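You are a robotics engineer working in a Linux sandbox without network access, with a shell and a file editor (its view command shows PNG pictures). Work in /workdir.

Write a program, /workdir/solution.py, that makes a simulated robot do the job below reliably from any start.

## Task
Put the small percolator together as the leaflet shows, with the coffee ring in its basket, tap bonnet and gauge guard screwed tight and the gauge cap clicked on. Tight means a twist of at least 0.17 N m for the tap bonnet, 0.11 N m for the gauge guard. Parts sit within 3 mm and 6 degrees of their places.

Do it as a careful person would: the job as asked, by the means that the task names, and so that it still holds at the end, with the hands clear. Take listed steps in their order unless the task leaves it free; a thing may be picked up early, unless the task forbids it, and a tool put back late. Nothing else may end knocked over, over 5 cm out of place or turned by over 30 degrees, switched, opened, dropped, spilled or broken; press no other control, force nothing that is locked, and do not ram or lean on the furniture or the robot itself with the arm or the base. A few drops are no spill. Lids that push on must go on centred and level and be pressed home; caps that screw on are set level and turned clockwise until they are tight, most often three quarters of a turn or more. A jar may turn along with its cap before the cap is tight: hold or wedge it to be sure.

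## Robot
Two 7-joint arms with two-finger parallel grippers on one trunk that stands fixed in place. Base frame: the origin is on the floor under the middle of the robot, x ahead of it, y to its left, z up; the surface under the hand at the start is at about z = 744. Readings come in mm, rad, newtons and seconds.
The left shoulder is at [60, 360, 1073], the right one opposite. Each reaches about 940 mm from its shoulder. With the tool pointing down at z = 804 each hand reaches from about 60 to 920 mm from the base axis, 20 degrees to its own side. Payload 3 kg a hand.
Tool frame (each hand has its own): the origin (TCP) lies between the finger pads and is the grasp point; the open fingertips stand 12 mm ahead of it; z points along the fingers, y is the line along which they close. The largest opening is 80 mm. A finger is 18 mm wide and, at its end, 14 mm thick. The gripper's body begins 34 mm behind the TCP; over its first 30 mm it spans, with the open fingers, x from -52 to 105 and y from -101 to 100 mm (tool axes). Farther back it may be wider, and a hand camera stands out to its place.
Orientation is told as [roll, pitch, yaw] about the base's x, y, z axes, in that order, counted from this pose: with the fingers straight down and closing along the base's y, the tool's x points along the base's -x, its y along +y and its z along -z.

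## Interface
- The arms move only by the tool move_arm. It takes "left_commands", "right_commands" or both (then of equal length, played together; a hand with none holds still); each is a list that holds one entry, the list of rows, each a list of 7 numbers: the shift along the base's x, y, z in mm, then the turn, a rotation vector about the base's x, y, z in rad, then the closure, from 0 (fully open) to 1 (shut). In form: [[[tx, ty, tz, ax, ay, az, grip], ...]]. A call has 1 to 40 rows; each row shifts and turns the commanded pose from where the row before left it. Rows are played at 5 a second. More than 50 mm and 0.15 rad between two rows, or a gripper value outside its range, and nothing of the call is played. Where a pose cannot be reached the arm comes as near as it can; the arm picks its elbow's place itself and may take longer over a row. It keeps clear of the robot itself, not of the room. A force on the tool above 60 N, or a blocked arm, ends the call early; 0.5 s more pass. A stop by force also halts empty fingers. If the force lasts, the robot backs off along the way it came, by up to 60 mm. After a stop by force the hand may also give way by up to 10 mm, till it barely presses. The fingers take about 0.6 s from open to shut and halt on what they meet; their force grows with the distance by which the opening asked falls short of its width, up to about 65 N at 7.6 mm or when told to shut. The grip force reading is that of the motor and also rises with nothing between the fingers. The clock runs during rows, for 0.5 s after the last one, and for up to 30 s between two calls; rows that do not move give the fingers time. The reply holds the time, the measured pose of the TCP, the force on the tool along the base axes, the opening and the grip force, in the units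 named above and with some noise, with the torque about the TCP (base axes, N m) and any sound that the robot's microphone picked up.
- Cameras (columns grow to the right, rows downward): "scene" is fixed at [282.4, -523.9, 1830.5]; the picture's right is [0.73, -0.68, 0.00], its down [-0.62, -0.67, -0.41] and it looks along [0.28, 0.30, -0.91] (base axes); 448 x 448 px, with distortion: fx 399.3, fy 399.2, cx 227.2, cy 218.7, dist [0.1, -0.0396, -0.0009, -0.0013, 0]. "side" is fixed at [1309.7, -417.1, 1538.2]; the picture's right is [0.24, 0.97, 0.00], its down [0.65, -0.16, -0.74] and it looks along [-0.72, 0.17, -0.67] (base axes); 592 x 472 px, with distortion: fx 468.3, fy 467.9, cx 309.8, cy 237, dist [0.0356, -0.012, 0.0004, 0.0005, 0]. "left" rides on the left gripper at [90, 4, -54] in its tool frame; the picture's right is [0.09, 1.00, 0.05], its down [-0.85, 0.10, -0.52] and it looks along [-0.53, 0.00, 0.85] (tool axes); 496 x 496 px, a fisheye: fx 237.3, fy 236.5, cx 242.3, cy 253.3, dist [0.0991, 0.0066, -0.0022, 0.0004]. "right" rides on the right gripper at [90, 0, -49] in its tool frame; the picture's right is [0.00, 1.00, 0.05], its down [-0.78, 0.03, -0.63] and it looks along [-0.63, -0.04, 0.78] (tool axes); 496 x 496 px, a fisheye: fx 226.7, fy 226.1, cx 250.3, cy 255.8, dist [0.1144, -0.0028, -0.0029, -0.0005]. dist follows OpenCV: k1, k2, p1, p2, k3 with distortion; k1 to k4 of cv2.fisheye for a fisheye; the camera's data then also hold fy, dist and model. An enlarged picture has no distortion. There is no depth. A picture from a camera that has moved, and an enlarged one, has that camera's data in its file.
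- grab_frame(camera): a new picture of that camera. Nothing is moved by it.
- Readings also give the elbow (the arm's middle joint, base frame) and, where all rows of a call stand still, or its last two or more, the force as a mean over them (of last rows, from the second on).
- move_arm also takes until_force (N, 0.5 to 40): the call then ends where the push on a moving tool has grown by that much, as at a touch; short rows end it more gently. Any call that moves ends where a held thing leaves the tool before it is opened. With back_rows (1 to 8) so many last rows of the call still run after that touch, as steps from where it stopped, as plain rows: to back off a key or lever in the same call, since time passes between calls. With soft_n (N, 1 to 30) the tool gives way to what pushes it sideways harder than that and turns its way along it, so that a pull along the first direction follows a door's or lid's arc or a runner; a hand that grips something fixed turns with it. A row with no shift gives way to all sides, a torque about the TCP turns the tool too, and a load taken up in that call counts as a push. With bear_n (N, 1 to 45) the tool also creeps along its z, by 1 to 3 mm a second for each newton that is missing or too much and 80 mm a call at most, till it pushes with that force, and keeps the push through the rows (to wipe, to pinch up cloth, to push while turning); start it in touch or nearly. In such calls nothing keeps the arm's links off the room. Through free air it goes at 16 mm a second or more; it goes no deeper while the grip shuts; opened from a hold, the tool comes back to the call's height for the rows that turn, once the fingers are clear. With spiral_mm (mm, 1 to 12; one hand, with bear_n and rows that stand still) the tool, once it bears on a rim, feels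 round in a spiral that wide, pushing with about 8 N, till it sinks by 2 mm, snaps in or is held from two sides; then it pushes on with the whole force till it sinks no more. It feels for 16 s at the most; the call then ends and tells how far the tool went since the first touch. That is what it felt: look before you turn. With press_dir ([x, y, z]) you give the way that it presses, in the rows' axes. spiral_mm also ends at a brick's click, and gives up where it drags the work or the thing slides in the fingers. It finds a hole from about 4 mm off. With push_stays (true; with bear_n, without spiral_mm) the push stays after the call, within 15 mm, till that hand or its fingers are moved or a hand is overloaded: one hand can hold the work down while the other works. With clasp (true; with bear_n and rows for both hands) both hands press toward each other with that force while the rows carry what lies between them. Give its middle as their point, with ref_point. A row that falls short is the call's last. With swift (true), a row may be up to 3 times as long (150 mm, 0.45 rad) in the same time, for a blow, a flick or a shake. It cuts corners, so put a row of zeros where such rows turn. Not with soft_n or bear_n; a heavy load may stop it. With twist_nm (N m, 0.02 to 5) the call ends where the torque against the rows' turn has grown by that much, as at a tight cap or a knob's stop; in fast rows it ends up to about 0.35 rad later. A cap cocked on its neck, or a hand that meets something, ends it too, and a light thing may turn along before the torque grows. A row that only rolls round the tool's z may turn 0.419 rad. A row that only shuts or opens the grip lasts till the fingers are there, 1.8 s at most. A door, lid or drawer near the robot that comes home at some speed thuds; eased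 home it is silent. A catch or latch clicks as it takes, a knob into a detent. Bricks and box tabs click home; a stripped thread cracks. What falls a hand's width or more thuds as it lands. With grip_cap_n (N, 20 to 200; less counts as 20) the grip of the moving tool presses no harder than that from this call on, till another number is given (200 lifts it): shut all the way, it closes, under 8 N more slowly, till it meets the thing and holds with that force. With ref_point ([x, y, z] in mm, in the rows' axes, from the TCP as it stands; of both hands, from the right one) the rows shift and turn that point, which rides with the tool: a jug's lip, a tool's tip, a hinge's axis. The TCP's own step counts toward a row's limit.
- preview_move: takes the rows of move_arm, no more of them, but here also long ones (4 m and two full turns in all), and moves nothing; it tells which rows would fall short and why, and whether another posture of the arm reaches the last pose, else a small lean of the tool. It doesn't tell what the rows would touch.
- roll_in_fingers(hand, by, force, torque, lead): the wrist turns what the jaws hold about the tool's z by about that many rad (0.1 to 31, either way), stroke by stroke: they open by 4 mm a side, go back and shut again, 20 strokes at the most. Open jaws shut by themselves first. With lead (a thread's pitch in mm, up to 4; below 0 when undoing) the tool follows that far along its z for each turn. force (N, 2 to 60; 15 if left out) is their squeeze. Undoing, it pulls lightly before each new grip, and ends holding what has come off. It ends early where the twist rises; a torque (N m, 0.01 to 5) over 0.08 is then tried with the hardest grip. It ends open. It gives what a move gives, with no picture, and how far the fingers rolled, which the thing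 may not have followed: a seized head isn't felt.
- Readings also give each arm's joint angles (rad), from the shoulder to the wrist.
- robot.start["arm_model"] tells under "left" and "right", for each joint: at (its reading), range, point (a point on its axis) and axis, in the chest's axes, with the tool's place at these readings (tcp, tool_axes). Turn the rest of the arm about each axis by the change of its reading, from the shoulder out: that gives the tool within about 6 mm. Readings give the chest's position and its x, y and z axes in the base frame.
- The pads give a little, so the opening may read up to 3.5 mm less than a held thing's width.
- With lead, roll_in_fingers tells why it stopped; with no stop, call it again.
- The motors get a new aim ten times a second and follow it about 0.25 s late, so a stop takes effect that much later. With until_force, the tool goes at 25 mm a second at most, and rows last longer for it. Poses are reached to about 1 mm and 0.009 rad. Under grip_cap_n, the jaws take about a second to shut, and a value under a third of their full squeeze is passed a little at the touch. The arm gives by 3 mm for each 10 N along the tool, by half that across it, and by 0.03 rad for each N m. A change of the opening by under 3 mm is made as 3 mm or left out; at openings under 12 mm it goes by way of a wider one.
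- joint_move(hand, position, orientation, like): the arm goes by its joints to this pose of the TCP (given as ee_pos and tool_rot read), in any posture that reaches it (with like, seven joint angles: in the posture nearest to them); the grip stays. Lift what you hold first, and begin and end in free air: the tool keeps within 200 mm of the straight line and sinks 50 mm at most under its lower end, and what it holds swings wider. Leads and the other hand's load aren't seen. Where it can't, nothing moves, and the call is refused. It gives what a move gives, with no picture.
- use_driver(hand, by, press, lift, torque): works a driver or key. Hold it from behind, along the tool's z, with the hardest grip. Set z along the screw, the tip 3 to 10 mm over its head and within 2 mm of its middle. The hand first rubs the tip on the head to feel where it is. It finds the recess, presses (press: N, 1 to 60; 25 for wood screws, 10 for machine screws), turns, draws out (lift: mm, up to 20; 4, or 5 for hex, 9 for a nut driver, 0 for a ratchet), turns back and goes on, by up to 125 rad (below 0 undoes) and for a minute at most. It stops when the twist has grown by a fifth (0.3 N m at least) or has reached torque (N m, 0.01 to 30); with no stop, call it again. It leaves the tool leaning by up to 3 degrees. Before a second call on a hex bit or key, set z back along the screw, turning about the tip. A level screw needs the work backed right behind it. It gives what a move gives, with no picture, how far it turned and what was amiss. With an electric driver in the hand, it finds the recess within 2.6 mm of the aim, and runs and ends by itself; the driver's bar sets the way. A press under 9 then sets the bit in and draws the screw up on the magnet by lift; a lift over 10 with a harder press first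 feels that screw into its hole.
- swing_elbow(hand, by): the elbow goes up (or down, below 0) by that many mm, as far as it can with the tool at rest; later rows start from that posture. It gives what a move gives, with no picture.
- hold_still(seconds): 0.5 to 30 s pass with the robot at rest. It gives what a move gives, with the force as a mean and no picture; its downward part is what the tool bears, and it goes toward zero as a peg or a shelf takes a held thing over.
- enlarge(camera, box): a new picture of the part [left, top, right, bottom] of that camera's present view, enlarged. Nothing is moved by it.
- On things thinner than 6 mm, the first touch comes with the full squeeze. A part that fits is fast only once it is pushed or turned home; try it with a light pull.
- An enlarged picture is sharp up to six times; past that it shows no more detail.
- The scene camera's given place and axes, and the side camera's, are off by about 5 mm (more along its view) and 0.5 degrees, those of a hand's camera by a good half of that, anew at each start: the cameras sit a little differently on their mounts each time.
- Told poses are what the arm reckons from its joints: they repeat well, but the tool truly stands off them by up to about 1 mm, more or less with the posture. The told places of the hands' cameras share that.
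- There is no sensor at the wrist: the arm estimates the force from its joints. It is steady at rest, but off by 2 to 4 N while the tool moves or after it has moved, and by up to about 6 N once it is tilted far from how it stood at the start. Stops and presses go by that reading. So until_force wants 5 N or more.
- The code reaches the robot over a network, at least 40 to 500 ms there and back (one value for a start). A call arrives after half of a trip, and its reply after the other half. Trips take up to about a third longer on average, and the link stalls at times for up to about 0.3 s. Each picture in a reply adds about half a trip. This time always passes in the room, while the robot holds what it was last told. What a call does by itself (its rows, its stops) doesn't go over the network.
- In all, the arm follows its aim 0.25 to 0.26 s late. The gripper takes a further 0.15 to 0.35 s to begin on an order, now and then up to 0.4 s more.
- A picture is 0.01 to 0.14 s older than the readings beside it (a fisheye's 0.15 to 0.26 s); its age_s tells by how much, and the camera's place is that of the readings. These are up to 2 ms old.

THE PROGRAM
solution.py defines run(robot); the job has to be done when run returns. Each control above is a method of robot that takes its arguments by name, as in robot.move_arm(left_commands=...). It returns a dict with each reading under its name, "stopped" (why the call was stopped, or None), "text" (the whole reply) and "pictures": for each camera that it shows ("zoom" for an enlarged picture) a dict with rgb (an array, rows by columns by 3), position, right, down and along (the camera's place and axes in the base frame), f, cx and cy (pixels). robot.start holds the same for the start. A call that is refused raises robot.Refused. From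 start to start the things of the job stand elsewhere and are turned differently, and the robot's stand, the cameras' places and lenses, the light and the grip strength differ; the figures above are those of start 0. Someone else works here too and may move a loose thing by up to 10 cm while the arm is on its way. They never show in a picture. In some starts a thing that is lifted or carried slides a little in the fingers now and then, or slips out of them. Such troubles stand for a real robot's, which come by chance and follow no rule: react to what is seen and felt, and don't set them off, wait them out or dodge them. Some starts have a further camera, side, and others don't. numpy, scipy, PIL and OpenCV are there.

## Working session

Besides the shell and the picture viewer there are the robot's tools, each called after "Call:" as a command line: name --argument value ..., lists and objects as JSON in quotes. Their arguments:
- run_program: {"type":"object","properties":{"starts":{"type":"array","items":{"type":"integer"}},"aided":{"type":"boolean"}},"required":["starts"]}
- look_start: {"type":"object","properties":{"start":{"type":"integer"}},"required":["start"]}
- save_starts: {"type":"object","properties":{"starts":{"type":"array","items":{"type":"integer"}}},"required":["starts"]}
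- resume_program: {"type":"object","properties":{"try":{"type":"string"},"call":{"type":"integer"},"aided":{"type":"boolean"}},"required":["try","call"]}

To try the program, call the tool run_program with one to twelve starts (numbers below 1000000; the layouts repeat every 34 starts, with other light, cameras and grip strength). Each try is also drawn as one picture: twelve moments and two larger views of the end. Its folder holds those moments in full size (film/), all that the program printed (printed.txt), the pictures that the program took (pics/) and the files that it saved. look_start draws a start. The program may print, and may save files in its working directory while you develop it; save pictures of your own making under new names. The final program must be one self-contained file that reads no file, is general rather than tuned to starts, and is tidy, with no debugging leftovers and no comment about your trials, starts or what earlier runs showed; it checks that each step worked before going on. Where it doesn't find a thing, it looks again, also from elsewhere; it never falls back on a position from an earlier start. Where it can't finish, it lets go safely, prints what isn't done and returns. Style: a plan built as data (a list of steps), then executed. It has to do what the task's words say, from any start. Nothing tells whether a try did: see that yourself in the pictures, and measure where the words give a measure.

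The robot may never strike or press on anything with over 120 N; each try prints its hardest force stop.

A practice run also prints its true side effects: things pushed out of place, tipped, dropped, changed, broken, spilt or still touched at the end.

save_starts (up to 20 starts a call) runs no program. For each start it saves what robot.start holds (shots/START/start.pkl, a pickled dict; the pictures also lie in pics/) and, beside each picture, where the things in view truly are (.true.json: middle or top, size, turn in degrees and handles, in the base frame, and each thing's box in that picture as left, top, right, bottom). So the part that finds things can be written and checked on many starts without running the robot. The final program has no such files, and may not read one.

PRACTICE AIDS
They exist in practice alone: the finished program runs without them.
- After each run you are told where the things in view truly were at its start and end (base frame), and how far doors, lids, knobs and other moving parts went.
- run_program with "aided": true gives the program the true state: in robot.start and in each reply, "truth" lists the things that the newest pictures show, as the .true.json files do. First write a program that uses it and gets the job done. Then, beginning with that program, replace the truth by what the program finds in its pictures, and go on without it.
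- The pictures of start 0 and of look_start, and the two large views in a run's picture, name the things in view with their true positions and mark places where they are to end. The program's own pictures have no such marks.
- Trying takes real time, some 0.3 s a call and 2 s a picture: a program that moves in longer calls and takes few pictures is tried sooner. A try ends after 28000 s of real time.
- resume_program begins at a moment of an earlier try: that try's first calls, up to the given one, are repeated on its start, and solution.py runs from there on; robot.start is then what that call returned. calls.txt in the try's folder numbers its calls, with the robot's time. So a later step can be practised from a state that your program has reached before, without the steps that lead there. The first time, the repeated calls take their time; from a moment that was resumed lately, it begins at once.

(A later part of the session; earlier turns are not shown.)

```bash
cd /workdir && ls && wc -l dev/* && cat runs/016_start20/log.txt | cut -c1-220 | head -120
```

```text
cal1.pkl
cal1.py
cal2.pkl
cal2.py
dev
dev_old1
dims.py
ed.py
lib.py
mk.sh
mkworlds.py
mont.py
pics
rect.py
runs
shots
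solution.py
start0
t1.py
t10.py
t11.py
t12.py
t13.py
t14.py
t15.py
t16.py
t17.py
t18.py
t19.py
t2.py
t20.py
t21.py
t22.py
t23.py
t24.py
t3.py
t4.py
t5.py
t6.py
t7.py
t8.py
t9.py
tr.py
v
worlds.pkl
   134 dev/a_geom.py
    74 dev/b_kin.py
    46 dev/base0.py
    42 dev/c_parts.py
   165 dev/c_shapes.py
    58 dev/c_shapes_old.py
    89 dev/c_things.py
    27 dev/d_hand.py
   209 dev/d_vision.py
    16 dev/e1.py
    51 dev/e2.py
    17 dev/e3.py
    13 dev/e4.py
    26 dev/e5.py
   145 dev/e_plan.py
   153 dev/f_arm.py
    98 dev/g_exp.py
   136 dev/g_scene.py
   117 dev/h_exp.py
   146 dev/h_planner.py
   147 dev/i_scout.py
   318 dev/j_job.py
    25 dev/x1.py
    40 dev/x2.py
    70 dev/z_debug.py
  2362 total
   0    0 STEP survey
   2    0 mount left 0.0 [ 7.97 13.16 -2.51] [-0.  0. -0.]
   5    1 mount left 0.0 [ 7.96 13.16 -2.51] [-0. -0.  0.]
   7    1 mount right 0.0 [ 9.94 11.91 -1.54] [-0.  0. -0.]
  10    3 mount right 0.0 [ 9.94 11.91 -1.54] [ 0. -0. -0.]
  12    3     level percolator m 0.38 s 1.00 d [0. 0. 0.] lean 0.0 err [ 0.8 -1.6 -0.2] #0
  12    3     sketch basket tray m 0.40 s 1.00 d [0. 0. 0.] lean 0.0 err [-1.   1.7 -0.9] #1
  12    3     sketch lid tray m 0.53 s 1.00 d [0. 0. 0.] lean 0.0 err [ 0.2  0.8 -0.3] #2
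  12    3     sketch leaflet m 0.46 s 1.00 d [0. 0. 0.] lean 0.0  #3
  12    3 SCENE table 738.83 percolator [ 0.8 -1.6 -0.2] basket tray [-1.   1.7 -0.9] lid tray [ 0.2  0.8 -0.3] leaflet [926.  -7. 739.]
  14    3     level percolator m 0.52 s 0.97 d [0. 0. 0.] lean 0.0 err [-0.1  0.7  2.6] #4
  15   16   travel left [ 758.21   91.71 1076.64] [-0.  0.  0.]
  17   18     level percolator m 0.54 s 0.97 d [0. 0. 0.] lean 0.0 err [-0.1  0.6  2.6] #5
  18   18     refine basket tray m 0.72 s 1.00 d [ 0.5 -2.1 -4.6] lean 0.0 err [-0.5 -0.4 -2. ] #6
  18   18     refine leaflet m 0.47 s 0.93 d [-6.   0.5 -0.1] lean 0.0  #7
  19   18     examine pump stem m 0.66 s 1.00 d [ 0.9  0.5 -0.1] lean 0.0 err [ 0.2 -1.1  2.5] #8
  20   18     examine basket m 0.75 s 0.99 d [ 0.4  0.9 -3. ] lean 0.0 err [-0.1 -1.  -0. ] #9
  21   18     examine spreader plate m 0.70 s 1.00 d [ 0.4  0.6 -2.8] lean 0.0 err [ 0.9 -0.8 -0.3] #10
  22   18     examine bonnet m 0.57 s 1.00 d [-0.4  1.2 -0. ] lean 0.0 err [ 1.9 -2.2  2.6] #11
  23   18     examine bonnet m 0.56 s 1.00 d [-0.1  1.  -0. ] lean 0.0 err [ 1.9 -2.3  2.6] #12
  24   18     examine bonnet m 0.55 s 1.00 d [-0.2  1.1 -0. ] lean 0.0 err [ 1.8 -2.2  2.6] #13
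  25   18     examine bonnet m 0.05 s 0.45 d [-0.3  3.3 -0.3] lean 107.4 err [  38.7 -281.2  -13.1] #14
  26   18     examine seat cup m 0.74 s 1.00 d [ 1.2 -1.  -0. ] lean 0.0 err [ 1.3 -2.1  2.6] #15
  27   18     examine stem spring m 0.63 s 1.00 d [ 0.   2.  -0.1] lean 0.0 err [-0.1 -0.3  2.5] #16
  28   18     examine tap spring m 0.62 s 0.81 d [ 0.4  0.6 -0. ] lean 0.0 err [2.2 0.9 2.6] #17
  28   18   travel right [ 709.83 -585.97 1076.6 ] [-45.   0.   0.]
  31   32     level percolator m 0.54 s 0.97 d [0. 0. 0.] lean 0.0 err [-0.2  0.7  2.8] #18
  32   32     refine lid tray m 0.83 s 0.76 d [ 0.3 -2.3 -0.2] lean 0.0 err [ 0.5 -1.4  2.6] #19
  32   32     refine leaflet m 0.00 s 0.00 d [0. 0. 0.] lean 0.0  #20
  33   32     examine lid m 0.80 s 1.00 d [ 0.5  0.2 -0.3] lean 0.0 err [ 1.7 -1.8  3. ] #21
  34   32     examine sight tube m 0.77 s 0.92 d [ 0.7  0.  -0. ] lean 0.0 err [ 1.6 -2.6  3.3] #22
  35   32     examine gauge guard m 0.75 s 0.90 d [ 0.8 -0.5  0. ] lean 0.0 err [ 0.7 -1.9  3.3] #23
  36   32     examine coffee ring m 0.56 s 0.48 d [ 0.6  0.3 -0.1] lean 0.0 err [ 1.9 -2.5  2.7] #24
  37   32     examine coffee ring m 0.12 s 0.76 d [ 0.7 -1.1  0. ] lean 0.0 err [157.4 -12.5   2.8] #25
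  38   32     examine coffee ring m 0.11 s 0.97 d [ 0.8 -1.4  0. ] lean 0.0 err [ -51.5 -138.4    2.8] #26
  39   32     examine gauge cap m 0.75 s 0.85 d [ 3.3  0.6 -0. ] lean 0.0 err [ 3.  -2.6  2.7] #27
  39   32 SCENE table 741.79 percolator [-0.2  0.7  2.8] basket tray [-0.5 -0.4  2.8] lid tray [ 0.5 -1.4  2.6] leaflet [926.  -7. 742.] pump stem [ 0.2 -1.1  2.5] basket [-0.1 -1.  -0. ] spreader plate [ 0.9 -0.8 -0.3] 
  39   32 STEP fit pump stem
  39   32  plan right direct [15.  0.  8.] [15.  0.  8.] 2.79
  41   45   travel right [766.73   3.75 928.6 ] [15.  0.  8.]
  43   50     refine basket tray m 0.83 s 0.36 d [ 1.1  1.  -0. ] lean 0.0 err [0.6 0.5 2.8] #28
  44   50     refine pump stem m 0.58 s 0.77 d [ 2.1  0.5 -0.3] lean 0.1 err [ 2.3 -0.6  2.1] #29
  44   50  plan right direct [15.  0.  8.] [15. -0.  8.] 0.64
  46   54     at pump stem m 0.56 s 0.78 d [ 0.6  0.  -0.6] lean 0.1 err [ 2.7 -1.2  1.6] #30
  47   56   shut gap 9.0 miss [ 1.32 -0.08  0.28]
  48   56     held pump stem m 0.61 s 0.66 d [ 1.3 -0.1 -2.2] lean 1.6 err [ 4.  -0.9 -0.5] #31
  49   58   travel right [ 672.93 -200.92 1013.78] [15.  0.  6.]
  53   63     held pump stem m 0.63 s 1.00 d [-0.3 -0.1  0.5] lean 0.4 err [ 3.5 -1.2  0. ] #32
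  53   63     pot percolator m 0.58 s 0.92 d [ 1.9 -0.8 -0.6] lean 0.0 err [ 2.  -0.   2.2] #33
  53   63   travel right [ 674.59 -201.21  970.66] [15.  0.  7.]
  55   65     held pump stem m 0.61 s 1.00 d [-0.4  0.3  0.3] lean 0.5 err [ 2.7 -1.  -0.2] #34
  55   65     pot percolator m 0.60 s 0.18 d [ 0.  -0.   0.3] lean 0.1 err [ 2.  -0.1  2.5] #35
  56   69   lowered to 59.58 floor 59.5 off [-0.01  0.1 ] F [-1.3 -0.1  2.3]
  57   69     held pump stem m 0.56 s 0.61 d [ 0.6  0.  -0.1] lean 0.8 err [ 3.5 -1.3 -0. ] #36
  57   69    TRUE [ 2.11  0.78 62.  ] tilt 0 yaw 158.0 pot [ 673.94 -201.15  739.  ] -141.0
  61   72     pot percolator m 0.55 s 0.91 d [-0.1 -0.2 -0.1] lean 0.2 err [ 1.9 -0.3  2.4] #37
  61   72     inspect pump stem m 0.54 s 0.74 d [-0.6 -0.  -1.2] lean 0.6 err [3.  0.  1.2] #38
  61   72   off [ 0.38  0.53 -1.21] 0.55
  61   72    TRUE [ 1.33  1.41 62.  ] tilt 0 yaw 158.0 pot [ 673.94 -201.15  739.  ] -141.0
  61   72 STEP fit stem spring
  61   72  plan right direct [ 75.   0. -15.] [ 75.  -0. -15.] 9.38
  62   75   travel right [704.1    0.57 926.79] [ 75.   0. -15.]
  64   78     refine basket tray m 0.78 s 0.66 d [-1.1  3.4 -0.9] lean 0.0 err [-0.5  4.   1.9] #39
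  64   78     suspect tap spring m 0.39 s 1.00 d [-0.5  0.5 -0. ] lean 0.0 err [1.6 1.4 2.6] #40
  65   78     examine tap spring m 0.62 s 1.00 d [-1.   0.7 -0.1] lean 0.0 err [1.2 1.6 2.5] #41
  65   78   travel right [704.1    0.57 821.79] [ 75.   0. -15.]
  67   80     refine basket tray m 0.79 s 0.59 d [ 0.1 -0.4 -0.2] lean 0.0 err [-0.4  3.6  1.7] #42
  68   80     refine stem spring m 0.85 s 1.00 d [ 0.5  0.6 -0.1] lean 0.0 err [0.3 0.3 2.4] #43
  68   80  plan right direct [ 75.   0. -15.] [ 75.  -0. -15.] 7.62
  70   86     at stem spring m 0.78 s 1.00 d [ 0.8 -0.1 -1.4] lean 0.0 err [ 1.2 -0.4  1.1] #44
  72   89   shut gap 17.1 miss [-0.41  0.32 -2.06]
  73   89     held stem spring m 0.75 s 1.00 d [ 0.1  0.2 -0.1] lean 0.1 err [ 1.4 -1.4  1.2] #45
  74   91   travel right [ 676.18 -199.85 1019.55] [ 75.  -0. -15.]
  78   96     held stem spring m 0.62 s 1.00 d [-2.3 -0.2  3.4] lean 36.0 err [-0.9 -0.5  4.7] #46
  78   96     pot percolator m 0.57 s 0.91 d [ 1.6  3.4 -1. ] lean 0.1 err [2.1 2.  1.4] #47
  78   96     onto pump stem m 0.57 s 0.78 d [ 0.1 -1.1  0.1] lean 0.5 err [ 1.9 -0.2  0.3] #48
  78   96   TROUBLE the stem spring cannot reach its place as it lies in the fingers
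  79   98   TROUBLE there is no free spot for the stem spring
  79   98   TROUBLE there is no free spot for the stem spring
  79   98   TROUBLE there is no free spot for the stem spring
  79   98   TROUBLE there is no free spot for the stem spring
  79   98   TROUBLE there is no free spot for the stem spring
  79   98   TROUBLE there is no free spot for the stem spring
  79   98   TROUBLE there is no free spot for the stem spring
  79   98   TROUBLE there is no free spot for the stem spring
  79   98   TROUBLE there is no free spot for the stem spring
  80  104 END
```

```bash
cd /workdir && cat dev/j_job.py
```

```text
# ---------------------------------------------------------------- the job

GRIP, FIRM_GRIP = 25, 55  # N
TOUCH = 6.5               # N


class Job(Scout):
    def approach(self, part):
        """Brings a hand right over the part, looking on the way; tells the move that it is to make."""
        scene, ready = self.scene, None
        for _ in range(8):
            if part.name not in scene.poses and not self.find(part.name, scene.last[part.name], SHOVE + 60):
                raise DeadEnd(f"the {part.name} was not found")
            move = self.planner.move(part)
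            hand, take = move.hand, move.take
            D.log(" plan", hand.side, "direct" if move.direct else "RELAY", np.degrees(take.angles).round(), np.degrees(move.put.angles).round(), move.cost)  #D
            if hand is ready and hand.offset(take) < 10:
                return move
            ready, low = None, max(scene.cloud(part.name)[:, 2].max() + 32, scene.table + 80, take.p[2] + 35)
            if abs(hand.gap - part.width - part.play) > 2:
                hand.open(part.width + part.play)
            for height in [scene.table + CLEAR] * int(low < scene.table + CLEAR - 30) + [low]:
                self.travel(hand, take.shifted((height - take.p[2]) * UP))
                if not self.review(hand, take.p):
                    break
            else:
                hand.first_view = hand.zoom(scene.cloud(part.name))
                if scene.refine(part.name, [hand.first_view], 4, FAINT):
                    ready = hand
                else:
                    scene.forget(part.name)
        raise Trouble(f"no hand got over the {part.name}")

    def take(self, part, move):
        hand, scene, pose = move.hand, self.scene, self.scene.poses[part.name]
        above = move.take.shifted((hand.aim.p[2] - move.take.p[2] - 8) * UP).pose
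        hand.play(line(hand.aim, above, 5) + line(above, move.take.pose, 5), until_force=TOUCH)
        if hand.pose.p[2] > move.take.p[2] + 5:
            raise Trouble(f"the hand met something over the {part.name}")
        things, views = scene.things(part.name), [hand.first_view, hand.zoom(scene.cloud(part.name))]
        fit = Fitting(part.shape, pose, views, (1.5, 1.5, 1.5) + (0.03 * fallen(pose),) * 3, things).solve(2.5)
        D.fit("at", part.name, fit, pose, views[1].tool)  #D
        if fit.match < FAINT:
            raise Trouble(f"the {part.name} was not where the hand came down")
        grasp = pose.into(move.take.p)[2] * UP
        miss = (move.take.p - hand.pose.p + fit.pose.out(grasp) - pose.out(grasp)) * (1, 1, not hand.reply["stopped"])
        if norm(miss) > 1.5:
            hand.shift(miss, 2, until_force=TOUCH)
        hand.shut(GRIP)
        held = hand.pose.inverse() @ fit.pose
        hand.part, hand.held = part, held.shifted(vec(0, -held.out(grasp)[1] - part.aside, 0))
        scene.forget(part.name)
        D.log("  shut gap", hand.gap, "miss", miss)  #D
        hand.refit([hand.zoom(fit.pose.out(part.shape.cloud))], things, 0.5)
        hand.follow([hand.stance.shifted(height * UP) for height in (4, 10, 18, 30)])

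    def let_go(self, hand):
        """Opens the fingers and draws them up clear of the part."""
        part, pose = hand.part, hand.pose @ hand.held
        hand.open(part.width + RELEASE)
        hand.part = None
        self.scene.note(part.name, pose)
        hand.shift(max(self.scene.cloud(part.name)[:, 2].max() + 32 - hand.aim.p[2], 25) * UP, 12)

    def set_down(self, hand, planned=None):
        """Sets the held part on a free spot, as near as may be to the planned stance."""
        part, scene = hand.part, self.scene
        spots = scene.free_spots(part)
        for height in (45, 30):
            stances = self.planner.rests(hand, part, hand.held, scene.relief(), spots)
            if not stances:
                raise Trouble(f"there is no free spot for the {part.name}")
            planned = min(stances, key=lambda stance: stance.cost + (planned is not None and stance.distance(planned)))
            self.travel(hand, planned.shifted(height * UP))
            hand.refit([hand.frame()], scene.things(), 1.5)
        hand.play(line(hand.aim, planned.shifted(5 * UP).pose, 5)
                  + line(planned.shifted(5 * UP).pose, planned.shifted(-1.5 * UP).pose, 1.3), until_force=TOUCH)
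        self.let_go(hand)

    def fit_pot(self, part, views, reach):
        """Finds the pot anew, and what the part goes onto; tells the point at which it enters there."""
        scene, about = self.scene, self.scene.seat(part, part.entry)
        fit = best_of([])
        for reach in (reach, 10, 25):
            if fit.match < FAINT:
                doubt = (0.7 * reach, 0.7 * reach, 1.0, 0.002, 0.002, 0.003 * reach)
                fit = Fitting(SHAPES[POT], scene.poses[POT], views, doubt, scene.things(POT), about).solve(reach)
        D.fit("pot", POT, fit, scene.poses[POT], views[-1].tool, part.seat + part.entry * UP)  #D
        if fit.match < FAINT:
            raise Trouble("the pot is not where it was")
        scene.note(POT, fit.pose)
        if part.onto == POT:
            return scene.seat(part, part.entry).p
        onto, pose = PARTS[part.onto], scene.poses[part.onto]
        fit = Fitting(onto.shape, pose, views, (0.6, 0.6, 0.8, 0.012, 0.012, 0), scene.things(onto.name), pose).solve(3)
        D.fit("onto", onto.name, fit, pose, views[-1].tool, (part.entry - onto.home) * UP)  #D
        if fit.match > FAINT:
            scene.note(onto.name, fit.pose)
        return scene.poses[onto.name].out((part.entry - onto.home) * UP)

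    def hover(self, hand):
        """The stance in which the held part hangs over its seat, and how far it can go down from there."""
        part = hand.part
        puts = self.planner.puts(hand, part, hand.held, self.planner.room(part))
        for put in sorted(puts, key=lambda put: put.cost + min(2, hand.offset(put) / 20) + hand.offset(put) / 900):
            depth = self.scene.seat(part, part.entry + HOVER).p[2] - (put.pose @ hand.held).p[2]
            hover = put.shifted(depth * UP)
            if hand.offset(hover) < 10 or self.way(hand, hand.stance, hover):
                return hover, depth
        raise Trouble(f"the {part.name} cannot reach its place as it lies in the fingers")

    def line_up(self, hand):
        """Holds the part over its seat and looks at both; tells where it enters and how low its foot can go."""
        part, scene, wide = hand.part, self.scene, hand.part.shape.radius > 40
        hover, _ = self.hover(hand)
        steps = [(part.shape.radius + 8) * level(hover.yaw + swing) for swing in (0, 0.6, -0.6, 1.2, -1.2) if wide]
        asides = [hover.shifted(step + 42 * UP) for step in steps]
        self.travel(hand, next((aside for aside in asides if self.planner.fits(hand, aside)), hover.shifted(42 * UP)))
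        around = scene.seat(part, part.entry).out(np.r_[circle(24, 0), circle(24, -40)])
        views = [hand.frame(), hand.zoom(around, 60 * wide + 5)]
        hand.refit(views[:1], scene.things(), 1.2)
        views = [hand.past_part(view) for view in views]
        self.fit_pot(part, views, 4)
        hover, depth = self.hover(hand)
        self.travel(hand, hover)
        near = hand.zoom(np.r_[around, (hand.pose @ hand.held).out(part.shape.cloud)], 20 * wide + 4)
        hand.refit([near], scene.things(), 0.8)
        mouth = self.fit_pot(part, views[not wide:] + [hand.past_part(near)], 2)
        return mouth, mouth[2] + HOVER - depth

    def lower(self, hand, mouth, floor):
        """Lowers the held part upright through the mouth; tells the height of its foot in the pot."""
        part, scene = hand.part, self.scene
        base = mouth[2] - part.entry
        floor -= 2.5 * (floor < base + part.rest + 0.5)
        R = attitude(vec(hand.stance.yaw, *righting(hand.held)))
        centre = scene.seat(part, 0).p if part.onto == "pump stem" else mouth
        heights = [mouth[2] + HOVER] * 2
        while heights[-1] > floor:
            slow = heights[-1] > mouth[2] - 22 or heights[-1] < max(floor, base + part.inside * part.push) + 12
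            heights.append(max(floor, heights[-1] - (1.5 if slow else 5)))
        shares = np.interp(heights, (mouth[2] - 45, mouth[2] - 15), (1, 0))
        poses = [Pose(vec(*(mouth + share * (centre - mouth))[:2], height) - R @ hand.held.p, R)
                 for share, height in zip(shares, heights)]
        hand.play(line(hand.aim, poses[0], 3) + poses[1:], until_force=TOUCH)
        D.log("  lowered to", (hand.pose @ hand.held).p[2] - base, "floor", floor - base, "off", ((hand.pose @ hand.held).p - mouth)[:2], "F", hand.reading("ft_force"))  #D
        hand.refit([hand.zoom((hand.pose @ hand.held).out(part.shape.cloud))], scene.things(), 0.6)
        D.truly(part)  #D
        return (hand.pose @ hand.held).p[2] - base

    def press(self, hand, base):
        """Presses the held part home, no harder than it takes."""
        part = hand.part
        hand.shut(FIRM_GRIP)
        for force in (16, 26, 35, 44):
            hand.play([hand.aim] * 9, bear_n=force, press_dir=[0, 0, -1])
            height = (hand.pose @ hand.held).p[2] - base
            D.log("  pressed", force, "to", height, "F", hand.reading("ft_force"), hand.reply.get("sound"))  #D
            if height < part.home + 1:
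                break

    def insert(self, hand):
        part = hand.part
        for peck in [AXIS, AXIS, *(1.3 * level(np.arange(5) * 0.8 * pi))]:
            mouth, floor = self.line_up(hand)
            height = self.lower(hand, mouth + peck, floor)
            if height < part.inside:
                if part.push:
                    self.press(hand, mouth[2] - part.entry)
                return self.let_go(hand)
            D.log("  BLOCKED", height)  #D
            hand.shift((part.entry + HOVER - height) * UP, 6)
        raise Trouble(f"the {part.name} did not go in")

    def inspect(self, hand, part, height):
        """Looks from where the hand is, and in doubt from higher up, whether the part sits at this height."""
        scene, shape, views = self.scene, part.shape, []
        doubt = (3, 3, 0.6) if part.aside else (0.6, 0.6, 2.5)
        for rise in (0, 45):
            if rise:
                hand.shift(rise * UP)
            cloud = scene.seat(part, height).out(np.r_[shape.cloud, circle(22, -25), circle(22, part.entry - height)])
            views += [hand.zoom(cloud)] + ([hand.frame()] if part.seat is AXIS else [])
            scene.note(part.name, scene.seat(part, height))
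            self.fit_pot(replace(part, onto=POT), views, 3)
            seat = scene.seat(part, height)
            fit = best_of(Fitting(shape, seat @ upright(lift * UP, 2 * pi * k / shape.spins), views,
                                  doubt + (0.015, 0.015, 0.4 * (shape.spins > 1)), scene.things(part.name)).solve(4)
                          for lift in span(0, (part.entry - height) * bool(rise), 9) for k in range(shape.spins))
            off = seat.into(fit.pose.out(shape.middle)) - shape.middle
            D.fit("inspect", part.name, fit, seat); D.log("  off", off, np.degrees(fit.pose.lean)); D.truly(part)  #D
            if fit.match > FAINT and norm(off) < 2.8 and fit.pose.lean < rad(5.5):
                scene.note(part.name, fit.pose)
                return True
        if fit.match > SEEN:
            scene.note(part.name, fit.pose)
        else:
            scene.forget(part.name)
        return False

    def recover(self):
        """Gets both hands empty and up into free air."""
        for hand in self.hands:
            if hand.part:
                self.scene.last[hand.part.name] = hand.pose.p
                if hand.gap < 2.5:
                    hand.part = None
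            if hand.aim.p[2] < self.scene.table + HIGH - 40:
                hand.shift(40 * UP, 10)
            if hand.part:
                self.set_down(hand)

    def fit(self, name):
        """Takes a part to its seat, trying anew till it is seen to sit there."""
        part, reason = PARTS[name], "it did not sit right"
        for _ in range(10):
            try:
                self.recover() if any(hand.part for hand in self.hands) else None
                move = self.approach(part)
                self.take(part, move)
                if not move.direct:
                    self.set_down(move.hand, move.put)
                    continue
                self.insert(move.hand)
                if self.inspect(move.hand, part, part.rest):
                    return self.scene.seated.append(name)
                D.log("  NOT SEATED")  #D
            except DeadEnd:
                raise
            except Trouble as trouble:
                reason = trouble
                D.log("  TROUBLE", trouble)  #D
                with suppress(Trouble):
                    self.recover()
        raise DeadEnd(reason)

    def stroke(self, hand, part, start, angle, grip, pace):
        """Turns the part clockwise from this pose of the hand and lets go; tells the twist at the end."""
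        axis = Pose(self.scene.seat(part, 0).p)

        def arc(first, last, step):
            return [axis @ upright(AXIS, yaw) @ axis.inverse() @ start for yaw in span(first, last, step)[1:]]

        hand.play(arc(wrap(hand.stance.yaw - stance_of(start).yaw), 0, 0.14) or [start])
        hand.shut(grip)
        hand.play(arc(0, -angle, pace) + arc(0, -angle, pace)[-1:])
        loaded, gap = hand.reading("ft_torque")[2], hand.gap
        force = hand.reading("ft_force")  #D
        hand.open(part.width + RELEASE)
        D.log("  stroke", round(np.degrees(angle)), "grip", grip, "gap", gap, "F", force, "T", loaded, "twist", loaded - hand.reading("ft_torque")[2])  #D
        return loaded - hand.reading("ft_torque")[2] if gap > part.width - 5 else 0.0

    def screw(self, name, twist):
        """Turns a part on by light strokes, then by short and firm ones till it bears well over this twist."""
        part, scene = PARTS[name], self.scene
        hand, stance, sweep = self.planner.sweep(part)
        within = scene.seat(part, 0).inverse() @ stance.pose
        around = np.r_[circle(22, part.home - 30), circle(22, part.home + 25)]
        hand.open(part.width + RELEASE + 4)
        self.travel(hand, stance.shifted((part.shape.height - part.bite + 25) * UP))
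        self.fit_pot(part, [hand.zoom(scene.seat(part, 0).out(around))], 3)
        if hand.go(scene.seat(part, 0) @ within, 5, until_force=TOUCH):
            raise Trouble(f"the hand met something over the {name}")
        turned, grip, firm = 0.0, 20, 0
        for count in range(60):
            if count % 4 == 0 or grip > 20:
                self.fit_pot(part, [hand.zoom(scene.seat(part, 0).out(around))], 3)
                D.truly(part)  #D
            angle = sweep if grip == 20 else rad(20)
            felt = self.stroke(hand, part, scene.seat(part, 0) @ within, angle, grip, 0.14 if grip == 20 else 0.06)
            turned += angle
            firm = firm + 1 if felt > 1.5 * twist else 0
            if firm == 2 or turned > rad(1300):
                break
            if felt > 0.1 or turned > rad(1100):
                grip = min(grip + 5, 40) if grip > 20 else 28
        hand.shift((part.shape.height - part.bite + 25) * UP, 12)
        if not self.inspect(hand, part, part.home):
            raise DeadEnd(f"the {name} did not screw down")

    def withdraw(self):
        """Lets go safely and takes both hands clear."""
        with suppress(Trouble):
            self.recover()
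        for hand in self.hands:
            self.park(hand)


PLAN = [
    ("survey",),
    ("fit", "pump stem"),
    ("fit", "stem spring"),
    ("fit", "basket"),
    ("fit", "coffee ring"),
    ("fit", "spreader plate"),
    ("fit", "lid"),
    ("fit", "seat cup"),
    ("fit", "tap spring"),
    ("fit", "bonnet"),
    ("screw", "bonnet", 0.17),
    ("fit", "gauge guard"),
    ("screw", "gauge guard", 0.11),
    ("fit", "sight tube"),
    ("fit", "gauge cap"),
]


def run(robot):
    robot = D.wrap(robot)  #D
    job = Job(robot)
    for index, (action, *details) in enumerate(PLAN):
        try:
            D.log("STEP", action, *details)  #D
            getattr(job, action)(*details)
        except Trouble as trouble:
            print(f"Stopped: {trouble}. Not done: " + ", ".join(" ".join(step[:2]) for step in PLAN[index:]))
            break
    job.withdraw()
```

```bash
cd /workdir && cat dev/a_geom.py dev/c_shapes.py dev/c_things.py dev/c_parts.py
```

```text
"""Puts the small percolator together as its leaflet shows.

Lengths are in mm and angles in rad. A part's frame has its origin in the middle of its
foot and its z along its axis; the pot's x points at the tap.
"""
import time
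from contextlib import suppress
from copy import copy
from dataclasses import dataclass, field, replace
from functools import cached_property, lru_cache
from itertools import islice
from math import atan2, ceil, cos, pi, radians as rad, sin

import cv2
import numpy as np
from scipy.spatial import cKDTree
from scipy.spatial.transform import Rotation


class Trouble(Exception):
    """Something did not work; the text says what."""


class DeadEnd(Trouble):
    """A trouble that trying again does not mend."""


# ---------------------------------------------------------------- geometry

UP = np.array([0.0, 0.0, 1.0])
TOOL_DOWN = np.diag([-1.0, 1.0, -1.0])


def vec(*values):
    return np.array(values, float)


def norm(v):
    return np.sqrt(np.sum(np.square(v), axis=-1))


def unit(v):
    return v / (norm(v)[..., None] + 1e-12)


def wrap(angle):
    return (angle + pi) % (2 * pi) - pi


def heading(v):
    return np.arctan2(v[..., 1], v[..., 0])


def level(angle):
    """The level unit vector with this heading."""
    return np.stack([np.cos(angle), np.sin(angle), np.zeros_like(angle, float)], -1)


def turn(rotvec):
    rotvec = np.asarray(rotvec, float)
    return Rotation.from_rotvec(rotvec.reshape(-1, 3)).as_matrix().reshape(rotvec.shape + (3,))


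def rotvec(matrix):
    return Rotation.from_matrix(matrix).as_rotvec()


def apply(matrix, v):
    return np.einsum("...ij,...j->...i", matrix, v)


def attitude(angles):
    """The tool's axes for (yaw, roll, tilt); the tilt leans the hand to its camera's side."""
    return Rotation.from_euler("ZXY", angles * vec(1, 1, -1)).as_matrix() @ TOOL_DOWN


def lattice(*axes):
    return np.stack(np.meshgrid(*axes, indexing="ij"), -1).reshape(-1, len(axes))


def span(low, high, step):
    return np.linspace(low, high, ceil(abs(high - low) / step) + 1)


def box_points(low, high, step):
    """Points on the faces of a box."""
    points = lattice(*[span(a, b, step) for a, b in zip(low, high)])
    return points[(np.isclose(points, low) | np.isclose(points, high)).any(1)]


@dataclass(frozen=True)
class Pose:
    p: np.ndarray
    R: np.ndarray = field(default_factory=lambda: np.eye(3))

    def __matmul__(self, other):
        return Pose(self.p + self.R @ other.p, self.R @ other.R)

    def inverse(self):
        return Pose(-self.p @ self.R, self.R.T)

    def out(self, points):
        return points @ self.R.T + self.p

    def into(self, points):
        return (points - self.p) @ self.R

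    def shifted(self, shift):
        return Pose(self.p + shift, self.R)

    @property
    def axis(self):
        return self.R[:, 2]

    @property
    def lean(self):
        return float(np.arccos(np.clip(self.R[2, 2], -1, 1)))


def line(start, goal, step):
    """Poses that lead straight from start to goal."""
    shift, turned = goal.p - start.p, rotvec(goal.R @ start.R.T)
    count = max(1, ceil(norm(shift) / step), ceil(norm(turned) / 0.13))
    return [Pose(start.p + s * shift, turn(s * turned) @ start.R) for s in np.arange(1, count + 1) / count]


def fallen(pose):
    return pose.lean > rad(25)


def upright(p, yaw=0.0):
    return Pose(np.asarray(p, float), turn(yaw * UP))


# ---------------------------------------------------------------- shapes
# A piece tells its surface (cloud), the edges that show from an eye, as points and
# tangents (edges), and which lines of sight it cuts (cuts).

ORIGIN = Pose(vec(0, 0, 0))


def along(a, b, step):
    """Evenly spread points between a and b."""
    count = max(1, round(float(norm(b - a)) / step))
    return a + (np.arange(count)[:, None] + 0.5) / count * (b - a)


def spun(profile, angle):
    return profile[..., :1] * level(angle) + profile[..., 1:] * UP


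class Lathe:
    """A turned piece; its profile of (radius, height) runs counter-clockwise."""

    def __init__(self, profile, at=ORIGIN):
        self.at, self.a = at, np.array(profile, float)
        self.b = np.roll(self.a, -1, 0)
        self.normal = unit((self.b - self.a)[:, ::-1] * (1, -1))
        step = 0.45 * np.sqrt(self.a[:, 0].max())
        rings, flanks = [], []
        for a, b, normal, before in zip(self.a, self.b, self.normal, np.roll(self.normal, 1, 0)):
            if a[0] > 0:
                angle = along(vec(0), vec(2 * pi), step / a[0])[:, 0]
                rings.append([spun(v, angle) for v in (a + 0.03 * (normal + before), normal, before)]
                             + [level(angle + pi / 2)])
            if a[0] + b[0] > 0 and normal[0] != 0:
                flanks += [(point + 0.03 * normal, normal, unit(b - a)) for point in along(a, b, 1.5 * step)]
        self.rings, self.flanks = np.concatenate(rings, 1), np.array(flanks).transpose(1, 0, 2)

    def cloud(self):
        profile = np.concatenate([self.a] + [along(a, b, 2.5) for a, b in zip(self.a, self.b)])
        return np.concatenate([spun(point, span(0, 2 * pi, 2.5 / max(point[0], 1))) for point in profile])

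    def edges(self, eye):
        points, one, other, tangents = self.rings
        faces = (np.sum((eye - points) * one, 1) > 0).astype(int) + (np.sum((eye - points) * other, 1) > 0)
        shown = (faces == 1) | (faces == 2) & (np.sum(one * other, 1) < 0.8)
        point, normal, slope = self.flanks
        cosine = (point[:, 0] - normal[:, 1] / normal[:, 0] * (eye[2] - point[:, 1])) / (norm(eye[:2]) + 1e-9)
        grazed = (np.abs(cosine) < 1) & (normal[:, 0] > 0)
        angles = [heading(eye) + sign * np.arccos(cosine[grazed]) for sign in (1, -1)]
        return (np.concatenate([points[shown]] + [spun(point[grazed], angle) for angle in angles]),
                np.concatenate([tangents[shown]] + [spun(slope[grazed], angle) for angle in angles]))

    def cuts(self, eye, sights):
        (out, up), (run, rise) = self.normal.T, (self.b - self.a).T
        u, v = np.sum(self.normal * self.a, 1) - up * eye[2], -up * sights[:, 2:]
        ss, se, ee = norm(sights[:, :2])[:, None] ** 2, sights[:, :2] @ eye[:2, None], eye[:2] @ eye[:2]
        A, B, C = out ** 2 * ss - v * v + 1e-12, out ** 2 * se - u * v, out ** 2 * ee - u * u
        t = (np.multiply.outer((-1, 1), np.sqrt((B * B - A * C).clip(0))) - B) / A
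        r = np.sqrt(np.abs(ee + t * (2 * se + t * ss))) - self.a[:, 0]
        z = eye[2] + t * sights[:, 2:] - self.a[:, 1]
        share = (r * run + z * rise) / (run * run + rise * rise)
        return ((np.abs(t - 0.5) < 0.5) & (np.abs(share - 0.5) <= 0.5) & (np.abs(r * out + z * up) < 0.01)).any((0, 2))


class Blank(Lathe):
    """A turned piece whose edges are too faint to look for."""

    def edges(self, eye):
        return np.zeros((2, 0, 3))


class Lines:
    """Straight edges without a body."""

    def __init__(self, ends, step, at=ORIGIN):
        self.at, ends = at, np.array(ends, float)
        runs = [along(a, b, step) for a, b in ends]
        self.points = np.concatenate(runs)
        self.tangents = np.repeat(unit(ends[:, 1] - ends[:, 0]), [len(run) for run in runs], 0)

    def cloud(self):
        return self.points

    def edges(self, eye):
        return self.points, self.tangents

    def cuts(self, eye, sights):
        return np.zeros(len(sights), bool)


class Block:
    """A box; only its edges along the given axes are looked for."""

    def __init__(self, low, high, at=ORIGIN, sharp=""):
        self.at, self.low, self.high = at, vec(*low), vec(*high)
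        corners = lattice(*zip(self.low - 0.03, self.high + 0.03))
        ends = [(a, b) for a in corners for b in corners if (a != b).sum() == 1 and (a <= b).all()]
        lines = Lines(ends, 0.4 * np.sqrt(norm(self.high - self.low)))
        keep = lines.tangents @ [axis in sharp for axis in "xyz"] > 0.5
        self.points, self.tangents = lines.points[keep], lines.tangents[keep]

    def cloud(self):
        return box_points(self.low, self.high, 3)

    def edges(self, eye):
        return self.points, self.tangents

    def cuts(self, eye, sights):
        a, b = (self.low - eye) / (sights + 1e-12), (self.high - eye) / (sights + 1e-12)
        return np.minimum(a, b).max(1).clip(0) < np.maximum(a, b).min(1).clip(None, 1)


class Coil:
    """A spring of four turns with flat ends."""

    def __init__(self, radius, height, wire):
        self.at, self.wire = ORIGIN, wire
        turns = span(0, 4, 1 / 24)
        rise = np.interp(turns, (0.65, 3.35), (wire, height - wire))
        self.core = radius * level(2 * pi * turns) + rise[:, None] * UP
        self.tangents = unit(np.gradient(self.core, axis=0))

    def cloud(self):
        return np.concatenate([self.core + self.wire * way for way in (UP, -UP, level(heading(self.core)))])

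    def edges(self, eye):
        aside = self.wire * unit(np.cross(self.tangents, self.core - eye))
        return np.r_[self.core + aside, self.core - aside], np.r_[self.tangents, self.tangents]

    def cuts(self, eye, sights):
        beads = np.r_[self.core, (self.core[1:] + self.core[:-1]) / 2] - eye
        ahead = unit(sights) @ beads.T
        return ((norm(beads) ** 2 - ahead ** 2 < self.wire ** 2) & (ahead < norm(sights)[:, None] - 2.5)).any(1)


class Shape:
    """A thing made of pieces.

    spots: pairs of a colour and points that show it;
    lying: the (lean, roll) in degrees at which it can rest besides upright;
    yaws: the headings at which it is sought upright; spins: how many turns about z a fit tries;
    rough: how far its true edges may lie off these."""

    def __init__(self, *pieces, spots=(), lying=(), yaws=(0.0,), spins=1, rough=0.25):
        self.pieces, self.spots, self.lying = pieces, spots, lying
        self.yaws, self.spins, self.rough = yaws, spins, rough
        self.cloud = np.concatenate([piece.at.out(piece.cloud()) for piece in pieces])
        self.middle = (self.cloud.min(0) + self.cloud.max(0)) / 2
        self.size = norm(self.cloud - self.middle).max()
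        self.radius, self.height = norm(self.cloud[:, :2]).max(), self.cloud[:, 2].max()

    def hides(self, eye, points):
        sights, hidden = points - eye, np.zeros(len(points), bool)
        nearest = (sights @ (self.middle - eye) / norm(sights) ** 2).clip(0, 1)
        near = norm(eye + nearest[:, None] * sights - self.middle) < self.size
        for piece in self.pieces if near.any() else ():
            hidden[near] |= piece.cuts(piece.at.into(eye), sights[near] @ piece.at.R)
        return hidden

    def edges(self, eye):
        found = [(piece.at, *piece.edges(piece.at.into(eye))) for piece in self.pieces]
        points = np.concatenate([at.out(points) for at, points, _ in found])
        tangents = np.concatenate([tangents @ at.R.T for at, _, tangents in found])
        shown = ~self.hides(eye, points)
        return points[shown], tangents[shown]


def pipe(toward, height, radius, length):
    """A pipe that leaves the pot's wall."""
    axes = turn(heading(toward) * UP) @ turn(vec(0, pi / 2, 0))
    return Lathe([(0, 0), (radius, 0), (radius, length), (0, length)], Pose(84 * unit(toward) + height * UP, axes))


def circle(radius, height):
    return spun(vec(radius, height), np.arange(8) * pi / 4)


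def spring(radius, height, wire, colour):
    coil = Coil(radius, height, wire)
    return Shape(coil, spots=[(colour, coil.core[48::3])], lying=FLAT, spins=6)


def holder(x, y, inner, top):
    return Blank([(inner, TRAY_FLOOR), (inner + 3.2, TRAY_FLOOR), (inner + 3.2, top), (inner, top)], Pose(vec(x, y, 0)))


def tray(*holders):
    pieces = [Block((-135, -135, 0), (135, 135, TRAY_FLOOR - 0.1))]
    for side in np.arange(4) * pi / 2:
        pieces += [Lines([((139, -122, 10.5), (139, 122, 10.5))], 5, upright(AXIS, side)),
                   Block((134, -127, 0), (138.5, 127, 10.4), upright(AXIS, side)),
                   Block((184, -12, 0), (190, 12, 10.4), upright(AXIS, side + pi / 4))]
    square = circle(1, 0) @ turn(pi / 8 * UP) / cos(pi / 8)
    return Shape(*pieces, *holders, spots=[("blue", 126 * square + TRAY_FLOOR * UP), ("warm", 156 * square)],
                 yaws=span(-0.78, 0.78, 0.07), rough=0.6)


def leaflet():
    sheet = Pose(vec(0, 0, 1.5), turn(vec(0, rad(29), 0)))
    margins = [("grey", sheet.out(lattice([-1], [y], span(20, 280, 40)))) for y in (-190, 190)]
    return Shape(Block((-1, -210, 0), (1, 210, 297), sheet, "yz"), Block((4, -205, 10), (12, 205, 303), sheet),
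                 spots=margins + [("warm", lattice([-25], span(-190, 190, 50), [0]))],
                 yaws=span(-0.8, 0.8, 0.06), rough=1.5)


TRAY_FLOOR, RIM = 4.0, 225.0
AXIS, TAP, GAUGE = vec(0, 0, 0), vec(130.7, 0, 0), 119 * level(rad(50))
STANDING, FLAT = [(0, 0)], [(90, 0)]
POT, TRAYS = "percolator", ("basket tray", "lid tray")
BODY = [(0, 5), (86.2, 5), (86.2, 55.6), (85.2, 55.7), (85.2, 223), (83, 223.2), (83, 58), (26, 58), (26, 72),
        (22.7, 72), (19.7, 65.5), (19.7, 61), (0, 61)]
FITTINGS = [
    Block((-25, 86, 188), (25, 112, 195), sharp="xy"), Block((-25, -112, 188), (25, -86, 195), sharp="xy"),
    Lathe([(0, 45.5), (5.7, 45.5), (7.4, 67.5), (12.8, 67.5), (12.8, 73.5), (0, 73.5)], Pose(TAP)),
    Lathe([(9.4, 73.5), (12.8, 73.5), (12.8, 97.4), (10.7, 97.4), (9.4, 96.1)], Pose(TAP)),
    Lathe([(0, 62.8), (11.8, 62.8), (11.8, 81), (7.45, 81), (7.45, 88.3), (0, 88.3)], Pose(GAUGE)),
    pipe(TAP, 78, 6.9, 37), pipe(GAUGE, 69.5, 5.3, 28)]
POT_BODY, POT_FITTINGS = Shape(Lathe(BODY), rough=0.6), Shape(Blank(BODY), *FITTINGS)
SHAPES = {
    POT: Shape(Lathe(BODY), *FITTINGS, rough=0.3),
    "basket tray": tray(holder(90, -85, 20.4, 10.3), holder(-50, 100, 10.2, 10)),
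    "lid tray": tray(holder(99.5, 99.5, 12.1, 24), holder(29.5, 99.5, 7.6, 24)),
    "leaflet": leaflet(),
    "pump stem": Shape(
        Lathe([(0, 0), (19.4, 0), (19.4, 1.3), (5, 7), (5, 68.6), (9, 68.6), (9, 71), (5, 71), (5, 148.3),
               (3.6, 149.7), (0, 149.7)]), lying=[(95, 0)]),
    "stem spring": spring(7.93, 15.8, 0.9, "grey"),
    "basket": Shape(
        Lathe([(5.4, 0), (66, 0), (66, 41.7), (63.2, 41.7), (63.2, 1.5), (9, 1.5), (9, 47.9), (5.4, 47.9)]), rough=0.3),
    "coffee ring": Shape(
        Lathe([(20, 2), (26, 0), (41, 0), (47, 2.5), (52.4, 8.5), (47.5, 15.3), (41, 18.3), (26, 18.3),
               (20.2, 16.2), (17, 13), (15.3, 9)]), rough=0.4),
    "spreader plate": Shape(
        Lathe([(9.8, 0), (68.2, 0), (68.2, 1.3), (13.5, 1.3), (13.5, 15.3), (9.8, 15.3)]), rough=0.3),
    "lid": Shape(
        Lathe([(0, 0), (81, 0), (81, 7.5), (87.8, 7.5), (87.8, 10.1), (8.5, 25), (8.5, 32.2), (16.3, 32.2),
               (16.3, 44), (14, 46.5), (0, 46.5)]), rough=0.3),
    "seat cup": Shape(
        Lathe([(0, 0), (6, 0), (9, 3.7), (9, 15.8), (4, 15.8), (4, 36.8), (3.2, 37.8), (0, 37.8)]),
        spots=[("red", circle(7, 12))], lying=FLAT),
    "tap spring": spring(6.62, 13.8, 0.8, "gold"),
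    "bonnet": Shape(
        Lathe([(0, 21), (13.5, 21), (13.5, 0), (17.6, 0), (17.6, 9), (17, 9), (17, 24.7), (13, 28.8), (0, 28.8)]),
        Block((-9.5, -3.7, 28.8), (9.5, 3.7, 54.8), sharp="xyz"),
        spots=[("red", circle(2, 47)), ("black", circle(13, 13))], lying=[(92, 0), (103, 90)], spins=5),
    "gauge guard": Shape(
        Lathe([(7.8, 0), (10.85, 0), (10.85, 124.6), (8.7, 124.6), (7.8, 123.6)]),
        spots=[("black", circle(8, 113))], lying=FLAT),
    "sight tube": Shape(
        Lathe([(0, 0), (6.5, 0), (6.5, 125.3), (5.7, 126.6), (0, 126.6)]), spots=[("grey", circle(3, 123))], lying=FLAT),
    "gauge cap": Shape(
        Lathe([(0, 18), (11, 18), (11, 0), (14.85, 0), (14.85, 8.1), (14.75, 8.1), (14.75, 19.7), (12, 23.8), (0, 23.8)]),
        spots=[("grey", circle(7, 22))], lying=FLAT),
}


@dataclass(frozen=True)
class Part:
    """How a part is handled. Heights are those of its foot over the pot's foot."""
    name: str
    tray: int            # the tray at which it is sought first
    width: float         # its width between the fingers
    bite: float          # how far over its foot the fingertips hold it
    seat: np.ndarray     # its axis in the pot's frame
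    onto: str            # the thing on which it is centred
    entry: float         # where it meets that thing
    inside: float        # once it is this low, it has found its way in
    home: float          # where it ends
    drop: float = 2.0    # how far over its home it may be let go where the hand has no room
    thread: float = 0.0  # how far it sinks as it is screwed on
    push: bool = False   # it has to be pressed home
    aside: float = 0.0   # how far off its axis it is held
    play: float = 16.0   # by how much the fingers open wider to take it

    @property
    def shape(self):
        return SHAPES[self.name]

    @property
    def rest(self):
        return self.home + self.thread


PARTS = {part.name: part for part in (
    Part("pump stem", 0, 10, 135, AXIS, POT, 72, 64.5, 62, drop=10),
    Part("stem spring", 0, 17.7, 3, AXIS, "pump stem", 211.7, 200, 133, drop=62),
    Part("basket", 0, 18, 36, AXIS, "pump stem", 211.7, 185, 149.5, drop=30),
    Part("coffee ring", 1, 36, 5, AXIS, "basket", 211.7, 223, 152, drop=68, aside=33.5, play=12),
    Part("spreader plate", 0, 27, 6, AXIS, "basket", 211.7, 195, 192),
    Part("lid", 1, 32.6, 31, AXIS, POT, 223.2, 222.2, 217.5, push=True),
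    Part("seat cup", 0, 8, 28, TAP, POT, 97.4, 95, 74, push=True),
    Part("tap spring", 0, 14.8, 2.5, TAP, "seat cup", 111.8, 107, 90, drop=13),
    Part("bonnet", 0, 34.5, 7, TAP, POT, 111.8, 95.3, 89, thread=4.4),
    Part("gauge guard", 1, 21.7, 105, GAUGE, POT, 88.3, 87.9, 82.5, thread=4.5),
    Part("sight tube", 1, 13, 118, GAUGE, "gauge guard", 207.1, 110, 90.5, drop=12),
    Part("gauge cap", 1, 29.5, 7, GAUGE, "gauge guard", 217.1, 210.5, 201, push=True))}
```

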